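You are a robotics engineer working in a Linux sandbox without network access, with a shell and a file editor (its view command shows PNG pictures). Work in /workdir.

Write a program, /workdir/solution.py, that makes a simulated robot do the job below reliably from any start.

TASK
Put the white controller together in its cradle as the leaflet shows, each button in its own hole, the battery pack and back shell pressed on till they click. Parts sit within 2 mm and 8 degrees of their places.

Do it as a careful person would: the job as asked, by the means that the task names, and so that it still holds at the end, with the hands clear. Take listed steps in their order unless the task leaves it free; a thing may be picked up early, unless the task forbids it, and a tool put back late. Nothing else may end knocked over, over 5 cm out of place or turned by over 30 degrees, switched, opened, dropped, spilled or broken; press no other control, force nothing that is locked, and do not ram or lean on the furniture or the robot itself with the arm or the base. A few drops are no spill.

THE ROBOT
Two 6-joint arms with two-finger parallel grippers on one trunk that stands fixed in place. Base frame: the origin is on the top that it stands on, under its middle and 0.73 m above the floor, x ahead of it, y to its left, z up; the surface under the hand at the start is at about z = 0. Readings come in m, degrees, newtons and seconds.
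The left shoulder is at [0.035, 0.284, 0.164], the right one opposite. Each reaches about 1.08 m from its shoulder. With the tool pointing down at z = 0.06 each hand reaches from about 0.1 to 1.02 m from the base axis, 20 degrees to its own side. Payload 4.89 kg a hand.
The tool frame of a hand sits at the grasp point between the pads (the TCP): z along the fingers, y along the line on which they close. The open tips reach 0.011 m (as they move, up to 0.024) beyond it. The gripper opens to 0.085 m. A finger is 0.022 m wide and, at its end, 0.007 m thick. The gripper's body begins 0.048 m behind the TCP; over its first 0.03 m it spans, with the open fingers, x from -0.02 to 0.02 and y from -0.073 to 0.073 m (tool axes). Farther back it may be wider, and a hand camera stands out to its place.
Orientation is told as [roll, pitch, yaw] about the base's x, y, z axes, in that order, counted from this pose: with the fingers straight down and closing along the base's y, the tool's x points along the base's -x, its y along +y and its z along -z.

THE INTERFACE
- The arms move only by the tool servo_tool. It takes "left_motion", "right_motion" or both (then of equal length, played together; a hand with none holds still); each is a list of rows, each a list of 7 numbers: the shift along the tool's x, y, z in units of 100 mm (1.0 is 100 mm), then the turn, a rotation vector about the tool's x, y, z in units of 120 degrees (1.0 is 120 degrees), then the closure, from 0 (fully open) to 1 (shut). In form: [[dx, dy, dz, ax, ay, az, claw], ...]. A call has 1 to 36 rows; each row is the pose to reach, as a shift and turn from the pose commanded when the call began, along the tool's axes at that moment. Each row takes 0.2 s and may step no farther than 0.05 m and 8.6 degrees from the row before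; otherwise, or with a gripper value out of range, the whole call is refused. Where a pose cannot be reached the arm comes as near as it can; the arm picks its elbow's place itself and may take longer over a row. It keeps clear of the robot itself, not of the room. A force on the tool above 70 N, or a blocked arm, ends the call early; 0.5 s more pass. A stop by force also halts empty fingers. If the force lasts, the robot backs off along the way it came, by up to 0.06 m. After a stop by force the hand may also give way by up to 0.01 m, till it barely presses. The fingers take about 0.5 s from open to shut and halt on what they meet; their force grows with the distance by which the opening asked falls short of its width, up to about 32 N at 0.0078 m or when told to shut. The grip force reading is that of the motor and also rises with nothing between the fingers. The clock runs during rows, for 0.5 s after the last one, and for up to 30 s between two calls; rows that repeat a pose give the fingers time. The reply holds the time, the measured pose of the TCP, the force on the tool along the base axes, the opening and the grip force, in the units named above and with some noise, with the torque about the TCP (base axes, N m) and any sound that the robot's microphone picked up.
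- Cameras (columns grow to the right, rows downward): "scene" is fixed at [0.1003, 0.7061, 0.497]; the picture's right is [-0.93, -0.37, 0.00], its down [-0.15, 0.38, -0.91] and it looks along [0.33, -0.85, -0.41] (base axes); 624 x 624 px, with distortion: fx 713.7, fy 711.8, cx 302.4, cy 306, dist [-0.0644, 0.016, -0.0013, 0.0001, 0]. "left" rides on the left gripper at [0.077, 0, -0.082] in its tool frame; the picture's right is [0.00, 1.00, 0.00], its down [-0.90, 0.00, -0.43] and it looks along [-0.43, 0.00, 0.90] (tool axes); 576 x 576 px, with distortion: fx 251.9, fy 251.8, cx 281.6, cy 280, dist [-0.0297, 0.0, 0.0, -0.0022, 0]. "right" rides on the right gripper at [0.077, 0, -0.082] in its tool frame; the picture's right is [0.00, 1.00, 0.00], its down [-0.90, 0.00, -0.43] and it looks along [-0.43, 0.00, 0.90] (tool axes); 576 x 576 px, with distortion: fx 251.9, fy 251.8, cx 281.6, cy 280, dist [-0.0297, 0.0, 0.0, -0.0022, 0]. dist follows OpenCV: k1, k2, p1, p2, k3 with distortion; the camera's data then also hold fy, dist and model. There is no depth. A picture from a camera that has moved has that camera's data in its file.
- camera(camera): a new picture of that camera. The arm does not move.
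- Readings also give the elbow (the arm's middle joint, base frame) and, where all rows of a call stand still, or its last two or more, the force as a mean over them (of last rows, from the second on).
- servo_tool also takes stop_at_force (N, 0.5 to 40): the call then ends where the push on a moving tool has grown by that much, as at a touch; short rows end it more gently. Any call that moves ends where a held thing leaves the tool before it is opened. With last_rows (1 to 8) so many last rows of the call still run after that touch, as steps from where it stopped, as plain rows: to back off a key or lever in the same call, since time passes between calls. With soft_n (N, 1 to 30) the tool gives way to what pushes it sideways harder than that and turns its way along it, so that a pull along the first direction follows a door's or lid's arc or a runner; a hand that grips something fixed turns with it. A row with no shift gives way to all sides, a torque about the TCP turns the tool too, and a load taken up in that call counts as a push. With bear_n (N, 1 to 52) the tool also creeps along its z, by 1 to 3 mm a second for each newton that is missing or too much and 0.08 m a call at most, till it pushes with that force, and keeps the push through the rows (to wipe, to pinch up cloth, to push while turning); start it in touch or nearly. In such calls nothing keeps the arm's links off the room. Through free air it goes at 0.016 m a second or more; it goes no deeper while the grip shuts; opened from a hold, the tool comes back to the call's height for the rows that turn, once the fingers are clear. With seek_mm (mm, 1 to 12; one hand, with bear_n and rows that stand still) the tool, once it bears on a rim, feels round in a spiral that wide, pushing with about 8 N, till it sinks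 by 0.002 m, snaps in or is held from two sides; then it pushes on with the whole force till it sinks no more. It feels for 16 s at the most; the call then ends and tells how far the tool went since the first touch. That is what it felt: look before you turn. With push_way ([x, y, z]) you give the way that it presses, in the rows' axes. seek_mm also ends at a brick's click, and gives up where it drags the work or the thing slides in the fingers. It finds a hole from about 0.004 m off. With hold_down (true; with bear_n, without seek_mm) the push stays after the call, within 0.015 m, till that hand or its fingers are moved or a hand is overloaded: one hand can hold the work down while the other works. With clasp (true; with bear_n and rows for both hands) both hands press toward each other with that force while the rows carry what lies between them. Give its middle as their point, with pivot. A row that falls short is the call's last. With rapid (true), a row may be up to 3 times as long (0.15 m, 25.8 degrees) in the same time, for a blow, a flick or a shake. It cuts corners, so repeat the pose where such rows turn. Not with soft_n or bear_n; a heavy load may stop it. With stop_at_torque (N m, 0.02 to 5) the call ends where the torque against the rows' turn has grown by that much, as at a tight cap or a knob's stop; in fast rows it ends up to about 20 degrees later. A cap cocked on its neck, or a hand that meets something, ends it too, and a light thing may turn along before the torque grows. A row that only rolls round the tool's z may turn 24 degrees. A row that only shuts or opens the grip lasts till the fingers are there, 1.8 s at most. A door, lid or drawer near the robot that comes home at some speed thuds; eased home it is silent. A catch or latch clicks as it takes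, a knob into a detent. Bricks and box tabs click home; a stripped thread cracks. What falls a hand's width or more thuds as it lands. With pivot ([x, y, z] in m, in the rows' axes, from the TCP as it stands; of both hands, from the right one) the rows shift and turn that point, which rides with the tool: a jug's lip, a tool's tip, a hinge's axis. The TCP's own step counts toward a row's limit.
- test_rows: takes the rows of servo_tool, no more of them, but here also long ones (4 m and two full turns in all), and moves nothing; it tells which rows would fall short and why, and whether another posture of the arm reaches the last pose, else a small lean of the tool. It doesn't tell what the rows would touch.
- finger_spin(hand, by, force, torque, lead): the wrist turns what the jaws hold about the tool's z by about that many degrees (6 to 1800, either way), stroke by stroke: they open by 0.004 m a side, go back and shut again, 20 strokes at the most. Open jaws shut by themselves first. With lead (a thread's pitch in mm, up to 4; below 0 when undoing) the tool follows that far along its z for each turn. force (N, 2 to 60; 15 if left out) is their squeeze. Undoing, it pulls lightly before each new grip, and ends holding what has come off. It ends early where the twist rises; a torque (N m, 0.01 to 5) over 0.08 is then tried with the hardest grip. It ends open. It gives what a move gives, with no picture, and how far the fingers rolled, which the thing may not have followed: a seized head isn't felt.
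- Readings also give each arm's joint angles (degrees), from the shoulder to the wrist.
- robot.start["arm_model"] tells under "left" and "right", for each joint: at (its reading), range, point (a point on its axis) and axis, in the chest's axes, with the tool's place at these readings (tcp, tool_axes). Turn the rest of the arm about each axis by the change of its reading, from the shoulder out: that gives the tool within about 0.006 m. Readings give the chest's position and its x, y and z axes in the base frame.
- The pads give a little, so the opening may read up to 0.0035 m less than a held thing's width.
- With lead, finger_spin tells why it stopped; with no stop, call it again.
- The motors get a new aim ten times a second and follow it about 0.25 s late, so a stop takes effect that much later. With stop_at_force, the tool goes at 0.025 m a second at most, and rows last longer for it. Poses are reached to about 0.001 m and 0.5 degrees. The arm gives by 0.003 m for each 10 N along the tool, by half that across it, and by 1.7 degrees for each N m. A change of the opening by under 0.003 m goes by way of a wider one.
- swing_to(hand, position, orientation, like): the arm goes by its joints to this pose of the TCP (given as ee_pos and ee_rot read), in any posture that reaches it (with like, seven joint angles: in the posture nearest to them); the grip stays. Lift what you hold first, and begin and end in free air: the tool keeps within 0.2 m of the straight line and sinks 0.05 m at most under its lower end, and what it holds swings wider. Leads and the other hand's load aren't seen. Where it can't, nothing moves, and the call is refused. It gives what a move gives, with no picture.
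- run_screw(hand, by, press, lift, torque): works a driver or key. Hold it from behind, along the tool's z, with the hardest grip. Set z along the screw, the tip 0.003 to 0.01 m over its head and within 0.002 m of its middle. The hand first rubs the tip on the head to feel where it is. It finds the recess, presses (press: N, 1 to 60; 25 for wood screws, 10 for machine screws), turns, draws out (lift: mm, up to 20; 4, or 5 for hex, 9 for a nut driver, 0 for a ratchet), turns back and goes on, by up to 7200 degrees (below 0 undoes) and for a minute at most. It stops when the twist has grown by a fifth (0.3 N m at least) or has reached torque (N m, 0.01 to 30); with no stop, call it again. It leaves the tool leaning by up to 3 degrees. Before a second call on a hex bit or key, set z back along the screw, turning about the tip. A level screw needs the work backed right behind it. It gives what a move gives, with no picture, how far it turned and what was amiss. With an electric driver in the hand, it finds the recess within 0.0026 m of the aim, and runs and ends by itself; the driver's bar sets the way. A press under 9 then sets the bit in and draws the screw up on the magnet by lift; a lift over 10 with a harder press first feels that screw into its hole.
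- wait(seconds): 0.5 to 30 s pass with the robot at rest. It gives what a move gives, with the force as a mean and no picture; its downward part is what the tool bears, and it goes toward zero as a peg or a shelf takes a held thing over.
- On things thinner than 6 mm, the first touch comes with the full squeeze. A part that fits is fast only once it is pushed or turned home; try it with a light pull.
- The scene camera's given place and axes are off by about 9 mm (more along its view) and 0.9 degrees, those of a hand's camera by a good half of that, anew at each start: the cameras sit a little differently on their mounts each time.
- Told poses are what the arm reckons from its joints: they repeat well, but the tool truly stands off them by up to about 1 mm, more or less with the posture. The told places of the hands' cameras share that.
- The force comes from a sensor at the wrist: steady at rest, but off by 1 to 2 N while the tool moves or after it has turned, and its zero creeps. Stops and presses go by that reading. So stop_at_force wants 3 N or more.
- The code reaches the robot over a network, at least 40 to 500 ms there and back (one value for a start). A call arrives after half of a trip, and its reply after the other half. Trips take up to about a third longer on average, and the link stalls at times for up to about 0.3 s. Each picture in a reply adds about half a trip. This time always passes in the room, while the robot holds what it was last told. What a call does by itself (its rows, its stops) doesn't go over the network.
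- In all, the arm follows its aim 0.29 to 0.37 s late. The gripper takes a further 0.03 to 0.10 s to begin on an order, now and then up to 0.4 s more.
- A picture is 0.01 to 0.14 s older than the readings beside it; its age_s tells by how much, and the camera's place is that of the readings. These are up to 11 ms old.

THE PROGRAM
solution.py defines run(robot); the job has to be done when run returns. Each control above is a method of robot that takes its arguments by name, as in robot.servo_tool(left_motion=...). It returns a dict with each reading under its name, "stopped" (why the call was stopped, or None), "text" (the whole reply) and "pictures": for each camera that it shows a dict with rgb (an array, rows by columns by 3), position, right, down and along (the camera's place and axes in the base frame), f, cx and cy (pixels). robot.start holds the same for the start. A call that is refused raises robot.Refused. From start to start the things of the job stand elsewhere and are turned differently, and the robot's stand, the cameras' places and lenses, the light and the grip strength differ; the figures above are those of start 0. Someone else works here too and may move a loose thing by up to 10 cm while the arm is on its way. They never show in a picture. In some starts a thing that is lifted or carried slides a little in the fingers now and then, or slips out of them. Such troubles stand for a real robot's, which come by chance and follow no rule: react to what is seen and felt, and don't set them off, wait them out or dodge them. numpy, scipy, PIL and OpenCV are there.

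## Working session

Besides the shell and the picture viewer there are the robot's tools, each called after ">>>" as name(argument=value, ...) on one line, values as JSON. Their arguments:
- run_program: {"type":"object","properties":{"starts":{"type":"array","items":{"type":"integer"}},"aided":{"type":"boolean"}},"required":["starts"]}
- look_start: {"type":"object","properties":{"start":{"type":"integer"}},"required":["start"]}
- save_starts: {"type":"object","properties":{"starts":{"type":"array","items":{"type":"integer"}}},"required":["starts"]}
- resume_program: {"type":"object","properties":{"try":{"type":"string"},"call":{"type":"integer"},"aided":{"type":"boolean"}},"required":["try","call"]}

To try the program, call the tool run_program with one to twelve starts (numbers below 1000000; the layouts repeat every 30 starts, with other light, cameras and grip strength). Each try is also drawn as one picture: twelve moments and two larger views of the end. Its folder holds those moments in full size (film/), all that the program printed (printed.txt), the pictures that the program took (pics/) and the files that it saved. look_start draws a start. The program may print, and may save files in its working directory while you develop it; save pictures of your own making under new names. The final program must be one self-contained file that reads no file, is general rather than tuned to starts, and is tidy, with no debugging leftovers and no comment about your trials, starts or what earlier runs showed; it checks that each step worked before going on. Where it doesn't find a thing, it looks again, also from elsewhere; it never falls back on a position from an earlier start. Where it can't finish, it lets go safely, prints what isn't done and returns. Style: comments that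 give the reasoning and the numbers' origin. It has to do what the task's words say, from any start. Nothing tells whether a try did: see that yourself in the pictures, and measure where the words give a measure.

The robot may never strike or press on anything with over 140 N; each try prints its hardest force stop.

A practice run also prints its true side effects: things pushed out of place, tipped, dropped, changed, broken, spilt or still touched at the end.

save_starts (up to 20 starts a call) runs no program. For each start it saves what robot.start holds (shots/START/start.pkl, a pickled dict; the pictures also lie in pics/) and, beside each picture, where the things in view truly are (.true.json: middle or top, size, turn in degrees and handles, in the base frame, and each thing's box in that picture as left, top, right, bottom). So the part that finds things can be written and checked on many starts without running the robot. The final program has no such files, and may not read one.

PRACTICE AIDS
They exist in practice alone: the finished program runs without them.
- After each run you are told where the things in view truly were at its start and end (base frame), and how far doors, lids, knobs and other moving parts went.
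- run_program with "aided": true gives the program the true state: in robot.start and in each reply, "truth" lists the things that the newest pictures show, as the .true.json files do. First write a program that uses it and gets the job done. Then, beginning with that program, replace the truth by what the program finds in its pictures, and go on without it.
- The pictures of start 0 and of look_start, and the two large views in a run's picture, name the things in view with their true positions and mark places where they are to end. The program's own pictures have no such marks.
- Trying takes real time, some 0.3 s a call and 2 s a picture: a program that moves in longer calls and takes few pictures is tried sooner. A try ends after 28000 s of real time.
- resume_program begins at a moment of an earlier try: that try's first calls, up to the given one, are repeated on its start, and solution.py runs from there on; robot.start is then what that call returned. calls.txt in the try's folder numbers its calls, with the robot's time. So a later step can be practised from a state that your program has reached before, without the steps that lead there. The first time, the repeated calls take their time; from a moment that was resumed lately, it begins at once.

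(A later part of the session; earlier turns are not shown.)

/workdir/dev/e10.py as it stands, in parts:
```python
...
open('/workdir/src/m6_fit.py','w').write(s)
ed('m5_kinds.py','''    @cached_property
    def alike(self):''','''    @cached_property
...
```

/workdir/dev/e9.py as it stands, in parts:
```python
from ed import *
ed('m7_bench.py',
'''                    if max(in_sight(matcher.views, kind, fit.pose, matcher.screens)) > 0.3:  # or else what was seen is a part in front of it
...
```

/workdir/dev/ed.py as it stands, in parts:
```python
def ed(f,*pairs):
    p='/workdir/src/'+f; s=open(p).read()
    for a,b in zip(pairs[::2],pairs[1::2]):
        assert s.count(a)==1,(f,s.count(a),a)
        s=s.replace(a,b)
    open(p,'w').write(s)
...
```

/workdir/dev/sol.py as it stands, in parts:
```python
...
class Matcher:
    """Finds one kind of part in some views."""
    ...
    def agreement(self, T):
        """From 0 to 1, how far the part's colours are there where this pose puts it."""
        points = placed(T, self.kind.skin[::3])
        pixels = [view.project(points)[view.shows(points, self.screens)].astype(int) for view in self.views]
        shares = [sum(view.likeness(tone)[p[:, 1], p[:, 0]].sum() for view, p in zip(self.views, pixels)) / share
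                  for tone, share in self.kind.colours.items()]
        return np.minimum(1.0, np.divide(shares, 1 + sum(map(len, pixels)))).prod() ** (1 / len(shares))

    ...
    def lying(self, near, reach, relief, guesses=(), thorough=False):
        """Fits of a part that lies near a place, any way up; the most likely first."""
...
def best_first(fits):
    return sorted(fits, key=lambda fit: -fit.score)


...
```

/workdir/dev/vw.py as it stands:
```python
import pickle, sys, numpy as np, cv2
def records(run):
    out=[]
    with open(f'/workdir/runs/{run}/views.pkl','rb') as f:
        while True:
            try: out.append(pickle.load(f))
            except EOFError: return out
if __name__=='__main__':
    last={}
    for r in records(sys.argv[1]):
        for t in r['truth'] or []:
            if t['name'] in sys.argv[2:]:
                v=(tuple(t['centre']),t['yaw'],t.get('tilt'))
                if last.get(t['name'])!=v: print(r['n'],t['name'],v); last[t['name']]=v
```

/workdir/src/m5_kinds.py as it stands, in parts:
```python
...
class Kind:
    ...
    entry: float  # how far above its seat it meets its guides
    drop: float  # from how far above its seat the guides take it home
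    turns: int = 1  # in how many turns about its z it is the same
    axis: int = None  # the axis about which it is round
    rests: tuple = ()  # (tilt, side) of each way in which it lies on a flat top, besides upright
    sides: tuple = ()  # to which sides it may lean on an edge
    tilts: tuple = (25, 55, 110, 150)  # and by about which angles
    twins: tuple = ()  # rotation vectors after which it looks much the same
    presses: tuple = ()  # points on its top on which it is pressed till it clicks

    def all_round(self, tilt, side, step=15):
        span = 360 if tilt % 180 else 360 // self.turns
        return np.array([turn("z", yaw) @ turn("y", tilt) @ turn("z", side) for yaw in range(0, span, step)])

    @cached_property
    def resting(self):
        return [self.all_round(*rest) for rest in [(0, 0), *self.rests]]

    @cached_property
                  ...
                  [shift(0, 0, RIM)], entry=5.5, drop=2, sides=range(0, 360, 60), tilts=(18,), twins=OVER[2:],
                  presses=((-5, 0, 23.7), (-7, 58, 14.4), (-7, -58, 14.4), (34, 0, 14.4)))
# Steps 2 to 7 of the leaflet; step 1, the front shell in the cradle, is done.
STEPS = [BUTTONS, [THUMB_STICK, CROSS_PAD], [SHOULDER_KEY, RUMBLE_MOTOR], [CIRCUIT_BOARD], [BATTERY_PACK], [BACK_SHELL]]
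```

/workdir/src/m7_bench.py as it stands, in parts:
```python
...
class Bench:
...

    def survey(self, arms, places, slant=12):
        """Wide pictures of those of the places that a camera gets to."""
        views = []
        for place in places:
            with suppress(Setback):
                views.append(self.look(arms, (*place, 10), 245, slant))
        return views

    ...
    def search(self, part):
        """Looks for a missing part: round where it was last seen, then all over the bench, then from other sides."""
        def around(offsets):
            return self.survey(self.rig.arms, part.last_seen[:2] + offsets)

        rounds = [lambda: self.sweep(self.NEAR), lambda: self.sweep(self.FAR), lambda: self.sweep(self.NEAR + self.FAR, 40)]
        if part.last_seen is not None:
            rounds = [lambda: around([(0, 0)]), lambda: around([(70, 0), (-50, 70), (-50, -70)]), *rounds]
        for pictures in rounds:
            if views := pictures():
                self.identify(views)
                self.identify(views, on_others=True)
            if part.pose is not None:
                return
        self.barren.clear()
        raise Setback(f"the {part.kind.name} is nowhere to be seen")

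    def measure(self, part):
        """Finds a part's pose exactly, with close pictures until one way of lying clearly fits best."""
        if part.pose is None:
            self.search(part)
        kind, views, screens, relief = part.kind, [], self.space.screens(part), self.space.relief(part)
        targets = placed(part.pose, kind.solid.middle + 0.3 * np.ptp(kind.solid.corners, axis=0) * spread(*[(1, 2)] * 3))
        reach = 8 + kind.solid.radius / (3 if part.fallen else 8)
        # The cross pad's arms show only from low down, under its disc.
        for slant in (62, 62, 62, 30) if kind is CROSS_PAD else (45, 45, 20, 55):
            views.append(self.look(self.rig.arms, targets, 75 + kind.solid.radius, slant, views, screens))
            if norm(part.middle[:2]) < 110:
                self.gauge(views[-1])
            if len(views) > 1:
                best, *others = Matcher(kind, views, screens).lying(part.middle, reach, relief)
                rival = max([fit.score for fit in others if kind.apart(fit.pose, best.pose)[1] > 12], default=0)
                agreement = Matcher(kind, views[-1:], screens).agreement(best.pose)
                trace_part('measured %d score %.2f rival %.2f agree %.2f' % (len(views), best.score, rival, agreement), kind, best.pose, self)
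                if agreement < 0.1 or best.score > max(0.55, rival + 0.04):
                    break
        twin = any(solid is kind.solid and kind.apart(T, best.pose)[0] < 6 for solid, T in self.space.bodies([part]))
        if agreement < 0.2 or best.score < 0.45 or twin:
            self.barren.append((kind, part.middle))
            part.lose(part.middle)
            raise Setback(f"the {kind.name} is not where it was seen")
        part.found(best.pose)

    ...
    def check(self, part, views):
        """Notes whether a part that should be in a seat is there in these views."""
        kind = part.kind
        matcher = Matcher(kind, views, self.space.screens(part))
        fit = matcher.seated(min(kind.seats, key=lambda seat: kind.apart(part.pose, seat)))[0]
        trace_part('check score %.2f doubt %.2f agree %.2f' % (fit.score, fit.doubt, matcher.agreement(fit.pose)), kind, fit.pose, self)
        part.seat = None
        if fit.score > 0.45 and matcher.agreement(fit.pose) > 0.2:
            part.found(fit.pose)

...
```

```bash
cd /workdir; cat src/m2_kin.py; cat src/m3_move.py
```

```text
# -------------------------------------------------------------------------- arms

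OPEN = 85
TOOL_DOWN = np.diag([-1.0, 1.0, -1.0, 1.0])
MIRROR = np.diag([1.0, -1.0, 1.0, 1.0])
# Link lengths, from the joints' points in robot.start["arm_model"].
SHOULDER_Z, UPPER_ARM, FOREARM, WRIST_SIDE, WRIST_OUT, WRIST_TO_TCP = 164, 425, 392, 134, 100, 242
# The joints' ranges less a margin. The fifth is also kept 25 degrees from where the
# wrist is singular, as the arm would swing round fast there.
JOINT_LOW = np.array([-165, -90, 8, -60, 25, -170])
JOINT_HIGH = np.array([165, 105, 157, 265, 155, 170])
# The hand camera on its mount, as given; each is calibrated from there.
CAMERA_MOUNT = shift(77, 0, -82) @ turn("y", -25.5) @ turn("z", 90)


def chain(a, b, radius, count):
    """Balls (x, y, z, radius) that fill a link from a to b."""
    a, b = np.asarray(a, float)[..., None, :], np.asarray(b, float)[..., None, :]
    centres = a + (b - a) * np.linspace(0, 1, count)[:, None]
    return np.concatenate([centres, np.full_like(centres[..., :1], radius)], -1)


def ball_gap(A, B):
    """The least gap between two sets of balls, for each posture."""
    a, b = A[..., :3], B[..., :3]
    square = (a * a).sum(-1)[..., None] + (b * b).sum(-1)[..., None, :] - 2 * a @ b.swapaxes(-1, -2)
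    return (np.sqrt(np.maximum(square, 0)) - A[..., 3:] - B[..., None, :, 3]).min((-1, -2))


# The trunk between the arms, in the base frame: foot, bracket and mast.
TRUNK = np.vstack([chain((0, 0, 0), (0, 0, 25), 52, 2), chain((-100, 0, 98), (62, 0, 98), 28, 7),
                   chain((0, 0, 60), (-115, 0, 550), 26, 18)])


class Arm:
    """One arm's readings and kinematics. All poses are in the work frame."""

    def __init__(self, side, start):
        self.side = side
        self.mirror = MIRROR if side == "left" else np.eye(4)  # the left arm mirrors the right
        x, y, _ = np.array(start["arm_model"][side]["point"][0]) * 1000
        self.shoulder = np.array([x, -abs(y), SHOULDER_Z])
        self.frame = np.eye(4)  # the work frame in this arm's own reckoning
        self.mount = CAMERA_MOUNT
        self.white = np.full(3, 180.0)  # how its camera shows the shell's plastic
        self.opening = OPEN  # what the fingers were last told
        self.load = None  # the part in the hand
        self.other = None
        self.read(start)

    def read(self, reply):
        self.told = shift(*np.array(reply[self.side + "_ee_pos"]) * 1000)
        self.told[:3, :3] = Rotation.from_euler("xyz", reply[self.side + "_ee_rot"], degrees=True).as_matrix()
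        self.told = self.told @ TOOL_DOWN
        self.gap = reply[self.side + "_finger_gap"] * 1000
        self.force = np.array(reply[self.side + "_contact_force"])

    @property
    def pose(self):
        return inv(self.frame) @ self.told

    @property
    def hand(self):
        return gripper(int(np.clip(round(self.gap), 0, OPEN)))

    def joints(self, poses):
        """Joint angles for tool poses, elbow up; NaN where there are none."""
        T = self.mirror @ self.frame @ poses
        x, z = T[..., :3, 0], T[..., :3, 2]
        wrist = T[..., :3, 3] - WRIST_TO_TCP * z - self.shoulder
        with np.errstate(invalid="ignore"):
            pan = np.arctan2(wrist[..., 1], wrist[..., 0]) - np.arcsin(WRIST_SIDE / norm(wrist[..., :2], axis=-1))
            ahead = np.stack([np.cos(pan), np.sin(pan), 0 * pan], -1)
            aside = np.cross((0, 0, 1), ahead)
            out = unit(np.cross(z, aside))
            end = wrist - WRIST_OUT * out
            far, high = (end * ahead).sum(-1), end[..., 2]
            elbow = np.arccos((far ** 2 + high ** 2 - UPPER_ARM ** 2 - FOREARM ** 2) / (2 * UPPER_ARM * FOREARM))
            lift = np.arctan2(far, high) - np.arctan2(FOREARM * np.sin(elbow), UPPER_ARM + FOREARM * np.cos(elbow))
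            bend = np.arctan2(out[..., 2], (out * ahead).sum(-1)) + lift + elbow
            swivel = np.arccos((z * aside).sum(-1))
            roll = np.arctan2((x * np.cross(out, z)).sum(-1), -(x * out).sum(-1))
        return np.degrees(np.stack([pan, lift, elbow, bend, swivel, roll], -1))

    def balls(self, poses):
        """Balls round the foot, the long links, the wrist and the hand, as wide as the robot keeps clear."""
        pan, lift, elbow = np.moveaxis(np.radians(self.joints(poses))[..., :3, None], -2, 0)
        T = self.mirror @ self.frame @ poses
        up = np.array([0.0, 0.0, 1.0])
        ahead = np.concatenate([np.cos(pan), np.sin(pan), 0 * pan], -1)
        aside = np.cross(up, ahead)
        a = self.shoulder + 0 * ahead
        b = a + UPPER_ARM * (np.sin(lift) * ahead + np.cos(lift) * up)
        c = b + FOREARM * (np.sin(lift + elbow) * ahead + np.cos(lift + elbow) * up)
        wrist = point_of(T, (0, 0, -WRIST_TO_TCP))

        def on_tool(p, q, radius, count):
            return chain(point_of(T, p), point_of(T, q), radius, count)

        groups = ([chain(a * (1, 1, 0), a * (1, 1, 0.2), 78, 2), chain(a * (1, 1, 0.5), a, 64, 3)],
                  [chain(a, a + 145 * aside, 82, 5), chain(a + 138 * aside, b + 138 * aside, 64, 12),
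                   chain(b + 145 * aside, b, 64, 4), chain(b + 7 * aside, c + 7 * aside, 46, 12)],
                  [chain(c - 10 * aside, c + WRIST_SIDE * aside, 46, 5), chain(c + WRIST_SIDE * aside, wrist, 47, 4)],
                  [on_tool((0, 0, -255), (0, 0, -85), 44, 6), on_tool((0, -52, -62), (0, 52, -62), 26, 4),
                   on_tool((0, -45, -12), (0, 45, -12), 26, 4), on_tool((55, 0, -120), (84, 0, -100), 28, 2)])
        back = inv(self.frame) @ self.mirror
        groups = [np.concatenate(group, -2) for group in groups]
        return [np.concatenate([placed(back, g[..., :3]), g[..., 3:]], -1) for g in groups]

    def gap_to_other(self, poses, other_pose):
        return ball_gap(np.concatenate(self.balls(poses)[1:], -2), np.concatenate(self.other.balls(other_pose)))

    def sweep(self, start, goal):
        """Poses along the straight line, with the last joint turning evenly so that it stays in range."""
        roll = self.joints(np.array([start, goal]))[:, 5]
        axis = np.cross(start[:3, 2], goal[:3, 2])
        step = np.r_[goal[:3, 3] - start[:3, 3], unit(axis) * arccos(start[:3, 2] @ goal[:3, 2])]
        shares = np.arange(1, 13) / 12
        poses = np.array([twist(step * s, start[:3, 3]) @ start for s in shares])
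        return self.rolled(poses, roll[0] + shares * (roll[1] - roll[0]))

    def rolled(self, poses, rolls):
        """The poses with the last joint at these angles; None if one is out of reach."""
        spins = (rolls - self.joints(poses)[:, 5]) * self.mirror[1, 1]
        return None if np.isnan(spins).any() else [T @ turn("z", spin) for T, spin in zip(poses, spins)]

    def rests(self):
        """Poses out of the other arm's way: beside the board, or high above it."""
        return [inv(self.frame) @ self.mirror @ shift(*self.shoulder[:2]) @ turn("z", pan)
                @ shift(far, WRIST_SIDE, high) @ self.mirror @ TOOL_DOWN
                for pan, far, high in ((0, 290, 200), (0, 330, 540), (35, 290, 640))]

    def foreign(self, point):
        """A cost for reaching over to the other arm's side."""
        return float(np.clip(point_of(self.mirror @ self.frame, point)[1] / 60, 0, 4))

    def effort(self, poses, start=None):
        """Roughly the seconds that it takes to get to each pose."""
        start = self.pose if start is None else start
        roll = abs(self.joints(poses)[..., 5] - self.joints(start)[..., 5])
        return np.maximum(norm(poses[..., :3, 3] - start[..., :3, 3], axis=-1) / 200,
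                          np.maximum(roll, angle_between(poses, start)) / 40)


def paced(poses, step, angle=8.0):
    """Rows at an even pace along a way through poses; the first pose is left out."""
    poses = np.array(poses)
    cost = np.maximum(norm(np.diff(poses[:, :3, 3], axis=0), axis=1) / step,
                      angle_between(poses[1:], poses[:-1]) / angle) + 1e-6
    total = np.r_[0, np.cumsum(cost)]
    rows = []
    for s in np.linspace(0, total[-1], int(np.ceil(total[-1])) + 1)[1:]:
        k = min(np.searchsorted(total, s), len(cost)) - 1
        share = (s - total[k]) / cost[k]
        rows.append(twist(difference(poses[k + 1], poses[k]) * share, poses[k, :3, 3]) @ poses[k])
    return np.array(rows)


# -------------------------------------------------------------------- free space

class Relief:
    """The height of what stands on the table, in steps of 0.01 mm on a 0.5 mm grid."""

    CELL, STEP = 0.5, 0.01
    LOW, HIGH = np.array([-330, -560]), np.array([450, 560])

    def __init__(self, bodies=(), under=None):
        shape = ((self.HIGH - self.LOW) / self.CELL).astype(int)
        self.height = np.zeros(shape, np.uint16) if under is None else under.height.copy()
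        self.grown = {}
        for solid, T in bodies:
            for piece, faces in zip(solid.pieces, solid.faces):
                self._raise(placed(T, piece), faces @ inv(T))

    def _cells(self, points):
        cells = np.rint((points[..., :2] - self.LOW) / self.CELL).astype(np.int32)
        return np.clip(cells, 0, np.array(self.height.shape) - 1)

    def _raise(self, corners, faces):
        cells = self._cells(corners)
        low, high = cells.min(0), cells.max(0) + 1
        cover = np.zeros(high - low, np.uint8)
        cv2.fillConvexPoly(cover, cv2.convexHull((cells - low)[:, ::-1].astype(np.int32)), 1)
        x, y = (np.arange(low[k], high[k]) * self.CELL + self.LOW[k] for k in (0, 1))
        top = np.full(cover.shape, corners[:, 2].max())
        for a, b, c, d in faces[faces[:, 2] > 0.2]:
            top = np.minimum(top, -(a * x[:, None] + b * y + d) / c)
        patch = self.height[low[0]:high[0], low[1]:high[1]]
        np.maximum(patch, (top.clip(0) / self.STEP).round().astype(np.uint16) * cover, out=patch)

    def under(self, points, margin=0.0):
        """The greatest height within the margin of each point; for a margin below 0, the least."""
        if margin not in self.grown:
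            size = 2 * round(abs(margin) / self.CELL) + 1
            around = cv2.getStructuringElement(cv2.MORPH_ELLIPSE if margin < 10 else cv2.MORPH_RECT, (size, size))
            self.grown[margin] = (cv2.erode if margin < 0 else cv2.dilate)(self.height, around)
        cells = self._cells(points)
        return self.grown[margin][cells[..., 0], cells[..., 1]] * self.STEP

    def room(self, poses, points, margin):
        """For each pose, how far the points could sink before one meets something."""
        rooms = [np.zeros(0)]
        for k in range(0, len(poses), 200):
            at = placed(poses[k:k + 200], points)
            rooms.append((at[..., 2] - self.under(at, margin)).min(-1))
        return np.concatenate(rooms)


class Space:
    """Where the arms may go. The robot keeps clear of itself but not of the room."""

    CLEAR = 54.0  # no loose part reaches this high, wherever it may have been put
    ROOMY = 12.0
    WALLS = (400.0, 620.0)  # how far the bench's corner leaves room ahead and to the right

    def __init__(self):
        self.parts = []
        self.furnish(None)

    def furnish(self, leaflet):
        """Sets up what is fixed, given the leaflet's pose; with None, nothing of it has been found yet."""
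        self.leaflet = leaflet
        self.fixtures = [] if leaflet is None else [(LEAFLET, leaflet), *((solid, np.eye(4)) for solid in FIXED)]
        self.fixed = Relief(self.fixtures)
        self.skyline = self.skyline_of = None

    def bodies(self, but=()):
        return [(part.kind.solid, part.pose) for part in self.parts if part not in but and part.pose is not None]

    def relief(self, *but):
        return Relief(self.bodies(but), self.fixed)

    def covered(self, part):
        """Whether another part lies over this one."""
        points = placed(part.pose, part.kind.skin)
        over = self.relief(part).under(points, -1.0)
        own = Relief([(part.kind.solid, part.pose)], self.fixed).under(points, 1.0)
        return (over > own + 1).sum() > 3

    def screens(self, *but):
        """All that may hide something, as (solid, pose, grown by)."""
        return [(*fixture, -0.4) for fixture in self.fixtures] + [(*body, 0.0) for body in self.bodies(but)]

    def slack(self, arm, poses):
        """For each pose, the links' least gap to the room and the robot; below 0 if out of reach."""
        q = arm.joints(poses)
        slack = np.nan_to_num(self.ROOMY + 3 * np.minimum(q - JOINT_LOW, JOINT_HIGH - q).min(-1), nan=-99.0)
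        good = slack > 0
        if good.any():
            foot, links, wrist, hand = arm.balls(poses[good])
            moving = np.concatenate([links, wrist, hand], 1)
            trunk = np.c_[placed(inv(arm.frame), TRUNK[:, :3]), TRUNK[:, 3]]
            upper = np.concatenate([links[:, 8:], wrist, hand[:, :4]], 1)  # the relief sees to the rest
            gaps = [slack[good], ball_gap(hand, np.concatenate([foot, links], 1)), ball_gap(moving, trunk),
                    ball_gap(wrist, np.concatenate([foot, links[:, :17]], 1)),
                    (upper[..., 2] - upper[..., 3]).min(1) - self.CLEAR]
            if self.leaflet is not None:
                gaps += [(LEAFLET.distance(placed(inv(self.leaflet), upper[..., :3])) - upper[..., 3]).min(1),
                         self.WALLS[0] - (moving[..., 0] + moving[..., 3]).max(1),
                         self.WALLS[1] + (moving[..., 1] - moving[..., 3]).min(1)]
            slack[good] = np.min(gaps, 0)
        return slack

    def usable(self, arm, poses, others=None):
        """Whether each pose is well in reach, with the other arm in one of the given poses or at rest."""
        good = self.slack(arm, poses) > self.ROOMY
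        if good.any():
            gaps = [arm.gap_to_other(poses[good], rest) for rest in others or arm.other.rests()]
            good[good] = np.max(gaps, 0) > self.ROOMY + 3
        return good

    def aloft(self, poses, points, margin=6.0):
        """How far the points stay above all that is known and all that may lie about."""
        tall = [(solid, T) for solid, T in self.bodies() if placed(T, solid.corners)[:, 2].max() > self.CLEAR - 3]
        if self.skyline_of != (key := [T.tobytes() for _, T in tall]):
            self.skyline, self.skyline_of = Relief(tall, self.fixed), key
        lowest = (poses[:, 2, :3] @ points.T).min(1) + poses[:, 2, 3]
        return np.minimum(self.skyline.room(poses, points, margin) - 4, lowest - self.CLEAR)

    def ways(self, arm, goal, points, other_pose):
        """Yields ways through free air, the lowest and most direct first."""
        ends = np.array([arm.pose, goal])
        # An end that is a little tight itself must not rule out every way.
        height = min(0.0, self.aloft(ends, points).min()) - 0.5
        slack = min(5.0, self.slack(arm, ends).min() - 1)
        gaps = arm.gap_to_other(ends, other_pose)
        apart = min(self.ROOMY, gaps.min() - 1)
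        for stops in self._detours(arm, *ends) if gaps[1] > -8 else ():
            stops = [ends[0], *stops, goal]
            legs = [arm.sweep(a, b) for a, b in zip(stops, stops[1:])]
            if all(legs):
                way = [ends[0]] + [T for leg in legs for T in leg]
                probe = paced(way, 12.0, 6.0)
                if (self.slack(arm, probe).min() >= slack and self.aloft(probe, points).min() >= height
                        and arm.gap_to_other(probe, other_pose).min() >= apart):
                    yield way

    @staticmethod
    def _detours(arm, start, goal):
        yield []
        for lift in (12, 30, 70, 140):
            top = min(start[2, 3], goal[2, 3]) + lift
            yield [shift(z=top - T[2, 3]) @ T for T in (start, goal) if T[2, 3] < top]
        # Otherwise the hand is turned, upright, at a place with more room.
        random = np.random.default_rng(0)
        rolls = arm.joints(np.array([start, goal]))[:, 5]
        for _ in range(25):
            share = random.uniform(0.2, 1.0)
            roomy = point_of(inv(arm.frame) @ arm.mirror, random.uniform((230, -220, 120), (360, 0, 300)))
            stops = np.array([shift(*(T[:3, 3] + share * (roomy - T[:3, 3]))) @ TOOL_DOWN for T in (start, goal)])
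            stops = arm.rolled(stops, rolls)
            if stops:
                yield stops


# ------------------------------------------------------------------------ motion

def sight_poses():
    """Tool poses that have the origin in the clear part of the picture, and the way to the camera."""
    poses, outward = [], []
    # `off` is the sight line's angle from the tool's z: 25.5 is the picture's middle.
    for yaw, lean, off in product(range(0, 360, 15), (-45, -30, -15, 0, 12, 24, 36), (-2, 10, 22, 32)):
        T = turn("z", yaw) @ turn("y", -lean) @ TOOL_DOWN
        poses.append(T @ shift(*-CAMERA_MOUNT[:3, 3]))
        outward.append(-(T @ turn("y", -off))[:3, 2])
    return np.array(poses), np.array(outward)


SIGHT_POSES, SIGHT_LINES = sight_poses()


class Rig:
    """Moves the two arms and takes their pictures."""

    def __init__(self, robot):
        self.robot = robot
        self.space = Space()
        self.arms = left, right = Arm("left", robot.start), Arm("right", robot.start)
        left.other, right.other = right, left
        self.clicks = 0  # catches heard to snap shut, less those heard to pop open
        self.time = 0.0

    @staticmethod
    def rows(arm, origin, poses):
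        """The servo's rows for poses. Past half a turn, rotation vectors count on instead of flipping."""
        claw = float(np.clip(1 - arm.opening / OPEN, 0, 1))
        rows, last = [], np.zeros(3)
        for T in poses:
            step = difference(inv(origin) @ T, np.eye(4))
            last = min(step[3:], step[3:] - 360 * unit(step[3:]), key=lambda v: norm(v - last))
            rows.append([*(step[:3] / 100).tolist(), *(last / 120).tolist(), claw])
        return {arm.side + "_motion": rows}

    def run(self, arm, poses, opening=None, **options):
        """Plays poses as rows; gives the last reply, which is the one that stopped, if any did."""
        if opening is not None:
            arm.opening = opening
        origin, poses = arm.pose, np.array(poses)
        while len(poses):
            count = np.argmax(np.r_[angle_between(poses[:36], origin) > 170, True])
            try:
                reply = self.robot.servo_tool(**self.rows(arm, origin, poses[:count]), **options)
            except self.robot.Refused as refusal:
                raise Setback(f"a move was refused: {refusal}") from refusal
            heard = "".join(text for text in reply["text"].splitlines() if text.startswith("heard"))
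            self.clicks += ("snap" in heard or "click" in heard) - ("pop" in heard)
            self.time = reply["time_s"] - self.robot.start["time_s"]
            for each in self.arms:
                each.read(reply)
            trace_reply(arm, reply)
            if arm.load is not None and arm.opening == 0 and arm.gap < 3:
                raise Setback(f"the {arm.load.kind.name} has left the fingers")
            origin, poses = poses[count - 1], poses[count:]
            if reply["stopped"] or norm(arm.pose[:3, 3] - origin[:3, 3]) > 10:
                break
        return reply

    def confirmed(self, arm, poses):
        """Where the model finds little room, the robot itself is asked whether it would get through."""
        poses = np.array(poses)
        if min(self.space.slack(arm, poses).min(), arm.gap_to_other(poses, arm.other.pose).min()) > 28:
            return True
        some = poses[np.unique(np.linspace(0, len(poses) - 1, 36).round().astype(int))]
        return "fall short" not in self.robot.test_rows(**self.rows(arm, arm.pose, some))["text"]

    def fingers(self, arm, opening):
        return self.run(arm, [arm.pose], opening)

    def slide(self, arm, goal, step=20.0, opening=None, **options):
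        """A short straight move. The repeated row lets the arm, 0.35 s late, come to rest."""
        return self.run(arm, [*line(arm.pose, goal, step), goal], opening, **options)

    def lower(self, arm, goal, slow=3.0, force=5.0):
        """Down to a pose under a force stop, gently for the last mm; gives how far above it the hand ended."""
        near = shift(z=np.clip(arm.pose[2, 3] - goal[2, 3] - 1, 0, slow)) @ goal
        self.run(arm, [*line(arm.pose, near, 5.0), *line(near, goal, 1.2), goal], stop_at_force=force)
        trace('lower', difference(arm.pose, goal), arm.force)
        return arm.pose[2, 3] - goal[2, 3]

    def trim(self, arm, goal):
        """The servo rounds its aim to a mm; asking again gets the nearest place that it can reach."""
        for _ in range(3):
            if abs(arm.pose[:2, 3] - goal[:2, 3]).max() > 0.55:
                self.run(arm, [goal, goal])

    def above(self, arm, pose, opening=None):
        """The pose, raised until the hand and its load are in free air."""
        return shift(z=max(0.0, 1.5 - self.space.aloft(pose[None], self.bulk(arm, opening))[0])) @ pose

    def rise(self, arm):
        """Straight up into free air, slowly at first. An arm that was pressing ends short, and goes on."""
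        for _ in range(4):
            top = self.above(arm, arm.pose)
            height = top[2, 3] - arm.pose[2, 3]
            if height < 2.5:
                return
            clear = shift(z=min(9.0, height - 1)) @ arm.pose
            self.run(arm, [*line(arm.pose, clear, 3.0), *line(clear, top, 12.0), top])
        raise Setback(f"the {arm.side} hand does not come up")

    def bulk(self, arm, opening=None):
        """Points on the hand and on what it holds, in the tool frame."""
        hands = [arm.hand] if opening is None else [arm.hand, gripper(round(opening))]
        points = [p for hand in hands for p in (hand.body_points, hand.fingers.corners, hand.finger_points[::6])]
        if arm.load is not None:
            # It may swivel between the pads on the way.
            points += [placed(twist([0, 0, 0, 0, swivel, 0], (0, 0, tip_reach(arm.gap))) @ arm.load.in_hand, arm.load.kind.skin)
                       for swivel in (-6, 6)]
        return np.vstack(points)

    def go(self, arm, goal, opening=None, then=()):
        """Goes to a pose, with the other arm left where it is; False if there is no way."""
        ways = self.space.ways(arm, goal, self.bulk(arm, opening), arm.other.pose)
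        for way in islice(ways, 3):
            poses = [*paced(way, 45.0 if arm.load is None else 35.0), goal]
            if self.confirmed(arm, [*poses, *then]):
                reply = self.run(arm, poses, opening)
                miss = difference(goal, arm.pose)
                if reply["stopped"] or norm(miss[:3]) > 6 or norm(miss[3:]) > 3:
                    raise Setback(f"the {arm.side} arm ended {norm(miss[:3]):.0f} mm short: {reply['stopped']}")
                return True
        return False

    def make_room(self, arm, poses):
        """Takes the other arm away if it is near any of these poses."""
        poses, rests = np.array(poses), arm.other.rests()
        now = arm.gap_to_other(poses, arm.other.pose).min()
        gaps = [min(arm.gap_to_other(poses, rest).min(), 30) for rest in rests]
        for k in np.argsort(np.negative(gaps), kind="stable") if now < 15 else ():
            if gaps[k] > now + 1 and self.go(arm.other, rests[k]):
                break

    def travel(self, arm, goal, opening=None, then=()):
        """Through free air to a pose; the other arm makes room, also for the poses that will follow."""
        self.make_room(arm, [goal, *then])
        return self.go(arm, goal, opening, then) or any(
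            self.send_away(arm.other, rest) and self.go(arm, goal, opening, then) for rest in arm.other.rests())

    def send_away(self, arm, rest):
        """Takes an arm to a rest. Where the arms are crossed, the other has to leave first."""
        return self.go(arm, rest) or any(self.go(arm.other, own) and self.go(arm, rest) for own in arm.other.rests())

    def viewpoints(self, arm, targets, distance, slant, taken=(), screens=(), beside=False):
        """Yields (cost, arm, pose) that show some points, the best first and each unlike those before.

        The sight line should be `slant` from the vertical, well apart from those already taken and not
        cut by screens. With `beside`, there must be room for the other arm where it is.
        """
        fit = abs(arccos(SIGHT_LINES[:, 2]) - slant) / 12 + arm.foreign(targets[0])
        for outward in taken:
            fit = fit + np.maximum(0, 55 - arccos(SIGHT_LINES @ outward)) / 7
        poses, costs = [], []
        for factor in (1.0, 1.2, 1.45, 1.75, 2.1):
            T = SIGHT_POSES.copy()
            T[:, :3, 3] += targets.mean(0) + SIGHT_LINES * distance * factor
            poses.append(T)
            costs.append(fit + 5 * np.log(factor) + 0.5 * np.nan_to_num(arm.effort(T), nan=99.0))
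        poses, costs = np.concatenate(poses), np.concatenate(costs)
        points, waiting, given = self.bulk(arm, OPEN), [], []
        batches = np.array_split(np.argsort(costs), 60)
        for batch in batches:
            bound = np.inf if batch is batches[-1] else costs[batch[-1]]  # no later pose is cheaper
            batch = batch[self.space.aloft(poses[batch], points, 10.0) > 1]
            batch = batch[self.space.usable(arm, poses[batch], [arm.other.pose] if beside else None)]
            if len(batch):
                eyes = point_of(poses[batch], CAMERA_MOUNT[:3, 3])
                for target in targets:
                    hidden = [solid.hides(point_of(inv(T), target), placed(inv(T), eyes), grow) for solid, T, grow in screens]
                    costs[batch] += 9 / len(targets) * np.any(hidden, 0)
                costs[batch] += np.maximum(0, 35 - self.space.slack(arm, poses[batch])) / 15
            waiting = sorted([*waiting, *batch], key=lambda k: costs[k])
            while waiting and costs[waiting[0]] <= bound:
                k = waiting.pop(0)
                if all(angle_between(poses[k], T) + norm(poses[k, :3, 3] - T[:3, 3]) / 2 > 40 for T in given):
                    given.append(poses[k])
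                    yield costs[k], arm, poses[k]

    def aim(self, arms, targets, distance, slant, eyes=(), screens=(), beside=False):
        """Brings the better placed arm's camera to bear, from another side than the given eyes; gives that arm or None."""
        targets = np.atleast_2d(targets).astype(float)
        taken = [unit(eye - targets.mean(0)) for eye in eyes]
        options = [self.viewpoints(arm, targets, distance, slant, taken, screens, beside) for arm in arms]
        best = islice(merge(*options, key=lambda option: option[0]), 8)
        return next((arm for _, arm, T in best if (self.go if beside else self.travel)(arm, T, OPEN)), None)
```

```bash
cd /workdir; cat dev/bench.py; cat dev/ed.py; cat dev/st.py; cat dev/build.sh; grep -n "^def \|^class \|    def " src/m4_view.py; sed -n '/^def gauge/,/^def spot_shell/p' src/m4_view.py; sed -n '/^def flattened/,/^def /p' src/*.py
```

```text
# bench.py [pattern] : refits the stored cases from their first two views, then from all
import glob
from st import *
from multiprocessing import Pool
def load(f):
    c=pickle.load(open(f,'rb')); job=state(c['run'],c['R'][0]); p=job.bench.parts[c['k']]; views=[]
    for r in c['R']:
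        views.append(view_of(job,r))
        if norm(p.middle[:2])<110: job.bench.gauge(views[-1])
    return c,job,p,views
def one(f):
    c,job,p,views=load(f); kind=p.kind; ts=truth(c['R'][-1],kind.name)
    if not ts: return None
    t=min(ts,key=lambda t:norm(t[0]-p.middle))
    if norm(t[0]-p.middle)>15+kind.solid.radius/2: return None
    out=[]; t0=time.time()
    for vs in [views[:2]]+[views]*(len(views)>2):
        m=Matcher(kind,vs,job.space.screens(p)); reach=8+kind.solid.radius/(3 if c['fallen'] else 8)
        fits=m.lying(p.middle,reach,job.space.relief(p),[p.pose])
        if fits[0].score<0.65: fits=best_first(fits+m.lying(p.middle,reach,job.space.relief(p),[fits[0].pose],True))
        b=fits[0]; e=norm(kind.middle(b.pose)-t[0]); dt=0 if kind is RUMBLE_MOTOR else abs(arccos(b.pose[2,2])-(t[1] or 0))
        out.append((e<2.5 and dt<6,b.score,e,dt))
    return f[15:-4],kind.name,t[1],out,(time.time()-t0)/len(out)
if __name__=='__main__':
    fs=sorted(glob.glob('/workdir/cases/*%s*'%(sys.argv[1] if sys.argv[1:] else '')))
    with Pool(2) as P: rs=[r for r in P.map(one,fs,4) if r]
    for n,name,tilt,out,t in rs:
        if not all(o[0] for o in out) or out[-1][1]<0.5: print(n,name,tilt,' | '.join('%s s%.2f e%.1f dt%.0f'%('ok ' if o[0] else 'BAD',*o[1:]) for o in out))
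    print(len(rs),'bad first',sum(not r[3][0][0] for r in rs),'bad last',sum(not r[3][-1][0] for r in rs),'mean score %.3f'%np.mean([r[3][-1][1] for r in rs]),'time %.1f'%np.mean([r[4] for r in rs]))
def ed(f,*pairs):
    p='/workdir/src/'+f; s=open(p).read()
    for a,b in zip(pairs[::2],pairs[1::2]):
        assert s.count(a)==1,(f,s.count(a),a)
        s=s.replace(a,b)
    open(p,'w').write(s)
def between(f,a,b,new):
    p='/workdir/src/'+f; s=open(p).read(); assert s.count(a)==1,(f,a); i=s.index(a); j=len(s) if b is None else s.index(b,i)
    open(p,'w').write(s[:i]+new+s[j:])
# rebuild the program's state from a run's views.pkl
import os; os.environ['OMP_NUM_THREADS']='1'
import pickle, sys, time, cv2, numpy as np
from vw import records
from sol import *
import sol
np.set_printoptions(suppress=True,linewidth=200,precision=2)
class Fake:
    class Refused(Exception): pass
    def __init__(s,start): s.start=start; s.calls=[]; s.t=0
    def servo_tool(s,**k):
        r=dict(s.start); r['stopped']=None; r['text']=''
        for a in s.arms:
            rows=k.get(a.side+'_motion'); T=a.told; gap=a.gap
            if rows:
                P=[T@twist(np.array(x[:6])*(100,100,100,120,120,120)) for x in rows]; s.calls.append((a,[inv(a.frame)@p for p in [T]+P])); T=P[-1]; s.t+=.2*len(rows)+.8
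                if a.load is None: gap=85*(1-rows[-1][6])
            r[a.side+'_ee_pos']=T[:3,3]/1000; r[a.side+'_ee_rot']=Rotation.from_matrix((T@TOOL_DOWN)[:3,:3]).as_euler('xyz',degrees=True); r[a.side+'_finger_gap']=gap/1000
        return r
    def test_rows(s,**k): return dict(text='')
def picture(r):
    p=dict(r['pic']); p['rgb']=cv2.imdecode(p['rgb'],1); return p
def state(run,r,job=None):
    if job is None:
        f=Fake(pickle.load(open(f'/workdir/runs/{run}/start.pkl','rb'))); job=Job(f); f.arms=job.rig.arms
    for a in job.rig.arms:
        a.frame,a.mount,a.white=r['cal'][a.side]; a.told,a.gap=(r['told'],r['gap']) if a.side==r['side'] else (r['other'],r['ogap'])
        k=r['loads'][a.side]; a.load=None if k is None else job.bench.parts[k]
    for p,(pose,ih,seat) in zip(job.bench.parts,r['parts']): p.pose,p.in_hand,p.seat=pose,ih,seat
    if r['leaflet'] is not None and (job.space.leaflet is None or not np.allclose(job.space.leaflet,r['leaflet'])): job.space.furnish(r['leaflet'])
    return job
def view_of(job,r):
    state(None,r,job); a=job.rig.arms[r['side']=='right']; v=View(a,picture(r)); v.r=r
    if job.space.leaflet is not None: v.backdrop=backdrop(v,job.space)
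    return v
def truth(r,name):
    F=inv(r['cal']['left'][0]); return [(point_of(F,np.array(t['centre'])*1000),t.get('tilt'),t['yaw']) for t in r['truth'] if t['name']==name]
#!/bin/bash
# build.sh        -> dev/sol.py (no traces)   build.sh dev -> solution.py with traces   build.sh final -> solution.py clean
cd /workdir/src; cat m[0-9]*.py | grep -vE '^\s*trace(_[a-z]+)?\(' > /workdir/dev/sol.py
cat m[0-9]*.py x_trace.py > /workdir/dev/solt.py
[ "$1" = dev ] && cp /workdir/dev/solt.py /workdir/solution.py
[ "$1" = final ] && cp /workdir/dev/sol.py /workdir/solution.py
exit 0
5:class View:
8:    def __init__(self, arm, picture):
21:    def reckon(self):
25:    def renewed(self):
34:    def eye(self):
37:    def project(self, points):
47:    def rays(self, pixels):
52:    def hand_screens(self, grow=1.5):
55:    def shows(self, points, screens=()):
68:    def cover(self, solid, T):
78:    def depth(self, points):
82:    def behind_hands(self):
86:    def tones(self):
92:    def likeness(self, colour):
103:    def slopes(self, points, normals):
108:    def normals(self, points, along, towards):
116:def grown(mask, pixels):
120:def sample(image, pixels):
125:def steps_across(image, pixels, normals, reach):
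132:def best_step(strength, offsets, reach, suits=1.0):
141:def pixel_moves(slopes, levers):
146:def solve_edges(moves, offsets, weights, scale, stiffness, pull):
162:def shell_edges():
166:    def straight(a, b, z, white):
171:    def circle(at, radius, z):
196:def slide_onto(view, at, along, white, slack):
205:def gauge(view, slack, screens=()):
231:def from_above(view, image, low, high, cell, z):
237:def spot_shell(view):
261:def calibrate(arm, sightings):
268:    def model(p):
271:    def misfit(p):
281:def white_of(views):
def gauge(view, slack, screens=()):
    """Corrects the camera's pose so that the shell's edges fit; gives the share that do, and their information.

    `slack` is how many mm, and tenths of a degree, the pose may be off beforehand.
    """
    start, share, information = view.pose, 0.0, np.zeros((6, 6))
    at, _, white = SHELL_EDGES
    facing = ((view.eye - at) * white).sum(1) < -10  # a wall's lower edge shows from outside only
    at, along, white = SHELL_EDGES[:, view.shows(at, [(SHELL_WALLS, np.eye(4), -0.3), *screens])
                                   & (facing | (at[:, 2] > 31))]
    if len(at) < 60:
        return share, information
    if slack > 2:
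        slide_onto(view, at[::4], along[::4], white[::4], slack)
    stiffness = 0.5 * np.diag(np.repeat([slack, slack / 10], 3) ** -2.0)
    for reach in (6, 5, 4, 3, 3, 2.5, 2.5, 2.5) if slack > 2 else (3, 2.5, 2.5):
        pixels, normals = view.normals(at, along, white)
        change, offsets = steps_across(view.rgb, pixels, normals, reach)
        offset, strength = best_step(change.mean(-1), offsets, reach)
        step, information = solve_edges(pixel_moves(-view.slopes(at, normals), at - view.eye), offset, strength > 5,
                                        reach / 2, stiffness, difference(start, view.pose))
        view.pose = twist(step, view.eye) @ view.pose
        share = ((abs(offset) < 1) & (strength > 5)).mean()
    return share, information


def from_above(view, image, low, high, cell, z):
    """The picture laid on the plane at this height: rows along x, columns along y."""
    x, y = np.meshgrid(*(np.arange(low[k], high[k], cell) for k in (0, 1)), indexing="ij")
    return sample(image, view.project(np.stack([x, y, 0 * x + z], -1)))


def spot_shell(view):
def flattened(T, height):
    """The shift and turn in the table's plane that move a point at this height as T does."""
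    return shift(*point_of(T, (0, 0, height))[:2]) @ turn("z", np.degrees(np.arctan2(T[1, 0], T[0, 0])))


def line(A, B, step, angle=8.0):
```

```bash
cd /workdir; ls -lt dev | head -20; ls runs | tail -20; cat src/m0_head.py | head -60
```

```text
total 2336
-rw-r--r-- 1 agent agent    1792 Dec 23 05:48 bench.py
-rw-r--r-- 1 agent agent  122816 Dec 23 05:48 solt.py
-rw-r--r-- 1 agent agent  116097 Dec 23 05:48 sol.py
-rw-r--r-- 1 agent agent    2802 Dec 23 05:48 e10.py
-rw-r--r-- 1 agent agent     780 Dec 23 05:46 t31.py
-rw-r--r-- 1 agent agent    1247 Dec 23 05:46 mkcases.py
-rw-r--r-- 1 agent agent    1046 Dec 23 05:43 dr.py
-rw-r--r-- 1 agent agent     225 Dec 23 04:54 t30.py
-rw-r--r-- 1 agent agent     553 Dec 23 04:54 t29.py
-rw-r--r-- 1 agent agent    3559 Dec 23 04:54 e9.py
-rw-r--r-- 1 agent agent    1313 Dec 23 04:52 e8.py
-rw-r--r-- 1 agent agent    7032 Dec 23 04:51 e7.py
-rw-r--r-- 1 agent agent     835 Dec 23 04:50 t28.py
-rw-r--r-- 1 agent agent    1510 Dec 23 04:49 t27.py
-rw-r--r-- 1 agent agent    1642 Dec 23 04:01 e6.py
-rw-r--r-- 1 agent agent    1674 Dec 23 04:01 e5.py
-rw-r--r-- 1 agent agent    1238 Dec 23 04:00 t26.py
-rw-r--r-- 1 agent agent    1303 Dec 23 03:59 t25.py
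-rw-r--r-- 1 agent agent    2105 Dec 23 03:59 st.py
015_start13
015_start16
015_start18
015_start2
015_start3
015_start4
015_start5
016_start10
016_start11
016_start12
016_start13
016_start18
016_start2
016_start3
017_start14
017_start17
017_start18
017_start6
017_start7
017_start9
"""Puts the white controller together in its cradle, in the order of the leaflet.

1. The front shell is found, and both hand cameras are calibrated on it. Its frame
   is the work frame: x towards the shoulder keys, y to the left, z = 0 on the table.
2. The loose parts are spotted by colour. Just before it is fetched, each is
   measured by fitting its shape to close pictures.
3. A grip is chosen that fits both where the part lies and where it has to go. A
   part that lies the wrong way up is first stood on a free place of the work board.
4. Over its seat the held part is measured against the shell by both cameras, so
   that neither a slide in the fingers nor the arm's own error matters. It is
   lowered under a force stop, let go, pressed if it has to click, and looked at.

Lengths are in mm, angles in degrees, forces in N; a pose is a 4 x 4 matrix.
"""
from contextlib import suppress
from dataclasses import dataclass, replace
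from functools import cached_property, lru_cache
from heapq import merge
from itertools import islice, product

import cv2
import numpy as np
from numpy.linalg import inv, norm
from scipy.optimize import least_squares
from scipy.spatial import ConvexHull
from scipy.spatial.transform import Rotation


class Setback(Exception):
    """A step did not work; the message tells what was seen or felt."""


# ---------------------------------------------------------------------- geometry

def shift(x=0.0, y=0.0, z=0.0):
    T = np.eye(4)
    T[:3, 3] = x, y, z
    return T


def turn(axis, angle):
    T = np.eye(4)
    T[:3, :3] = Rotation.from_euler(axis, angle, degrees=True).as_matrix()
    return T


def twist(step, about=(0.0, 0.0, 0.0)):
    """The motion for a shift (step[:3]) and a rotation vector about a point."""
    T = np.eye(4)
    T[:3, :3] = cv2.Rodrigues(np.radians(step[3:]))[0]
    T[:3, 3] = about - T[:3, :3] @ about + step[:3]
    return T


def difference(A, B):
    """Shift and rotation vector that lead from pose B to pose A."""
    rotation = Rotation.from_matrix(A[:3, :3] @ B[:3, :3].T)
    return np.r_[A[:3, 3] - B[:3, 3], rotation.as_rotvec(degrees=True)]
```

```bash
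cd /workdir/dev; cat t31.py; cat > e11.py <<'EOF'
from ed import *
ed('m7_bench.py',
'''                best, *others = Matcher(kind, views, screens).lying(part.middle, reach, relief)
''','''                matcher = Matcher(kind, views, screens)
                best, *others = fits = matcher.lying(part.middle, reach, relief, [part.pose])
                if best.score < 0.65:
                    best, *others = best_first(fits + matcher.lying(part.middle, reach, relief, [best.pose], thorough=True))
''',
'''        if agreement < 0.2 or best.score < 0.45 or twin:
''','''        if agreement < kind.least_agreement or best.score < 0.4 or twin:
''',
'''        if fit.score > 0.45 and matcher.agreement(fit.pose) > 0.2:
''','''        if fit.score > 0.45 and matcher.agreement(fit.pose) > kind.least_agreement:
''',
'''    def survey(self, arms, places, slant=12):
''','''    def survey(self, arms, places, slant=12, distance=245):
''',
'''(*place, 10), 245, slant))''','''(*place, 10), distance, slant))''',
'''        def around(offsets):
            return self.survey(self.rig.arms, part.last_seen[:2] + offsets)
''','''        def around(offsets, distance):
            return self.survey(self.rig.arms, part.last_seen[:2] + offsets, distance=distance)
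''',
'''[lambda: around([(0, 0)]), lambda: around([(70, 0), (-50, 70), (-50, -70)]), *rounds]''',
'''[lambda: around([(0, 0)], 175), lambda: around([(70, 0), (-50, 70), (-50, -70)], 245), *rounds]''')
ed('m5_kinds.py',
'''    presses: tuple = ()  # points on its top on which it is pressed till it clicks
''','''    presses: tuple = ()  # points on its top on which it is pressed till it clicks
    least_agreement: float = 0.2  # how much of its colours must show where it is taken to be
''',
'''                  presses=((-5, 0, 23.7), (-7, 58, 14.4), (-7, -58, 14.4), (34, 0, 14.4)))
''','''                  presses=((-5, 0, 23.7), (-7, 58, 14.4), (-7, -58, 14.4), (34, 0, 14.4)),
                  least_agreement=0.6)  # the filled front shell has its outline and is up to half white
''')
EOF
python e11.py; ./build.sh; grep -h "back shell" ../runs/01[567]*/log.txt | grep -oE "(measured|check).*agree [0-9.]+" | awk '{print $1, $NF}' | sort -k2 -n | head -20
```

```text
from st import *
from show import sheet
run='017_start6'; R=records(run); job=state(run,R[237]); ims=[]
K=Kind('board',Solid(box((-115,165),(-320,320),(13.9,14))),{FELT:1},[],[],0,0)
for ns in ([235,236],[238,239],[10,11,12,13,14,15,16,17]):
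    vs=[view_of(job,R[n]) for n in ns]; t=time.time(); m=Matcher(K,vs,[s for s in job.space.screens() if s[0] is not BOARD])
    f=m.refine(np.eye(4),(24,16,10,6,4,3),np.diag([0.01,0.01,1e6,1e7,1e7,0.1])); print(ns,f.score,difference(f.pose,np.eye(4)),time.time()-t)
    v=vs[0]; im=v.rgb.astype(np.uint8).copy()
    for T,c in ((np.eye(4),(255,0,0)),(f.pose,(0,0,255))):
        for px in seen_edges(v,K.solid,T,m.screens)[1]: cv2.circle(im,px.round().astype(int).tolist(),1,c,-1)
    ims.append(im[::-1,::-1])
sheet(ims,3,'/tmp/s.png')
measured 0.25
measured 0.40
measured 0.49
measured 0.93
measured 0.94
measured 0.97
measured 0.99
check 1.00
check 1.00
check 1.00
check 1.00
check 1.00
check 1.00
check 1.00
check 1.00
check 1.00
check 1.00
measured 1.00
measured 1.00
measured 1.00
```

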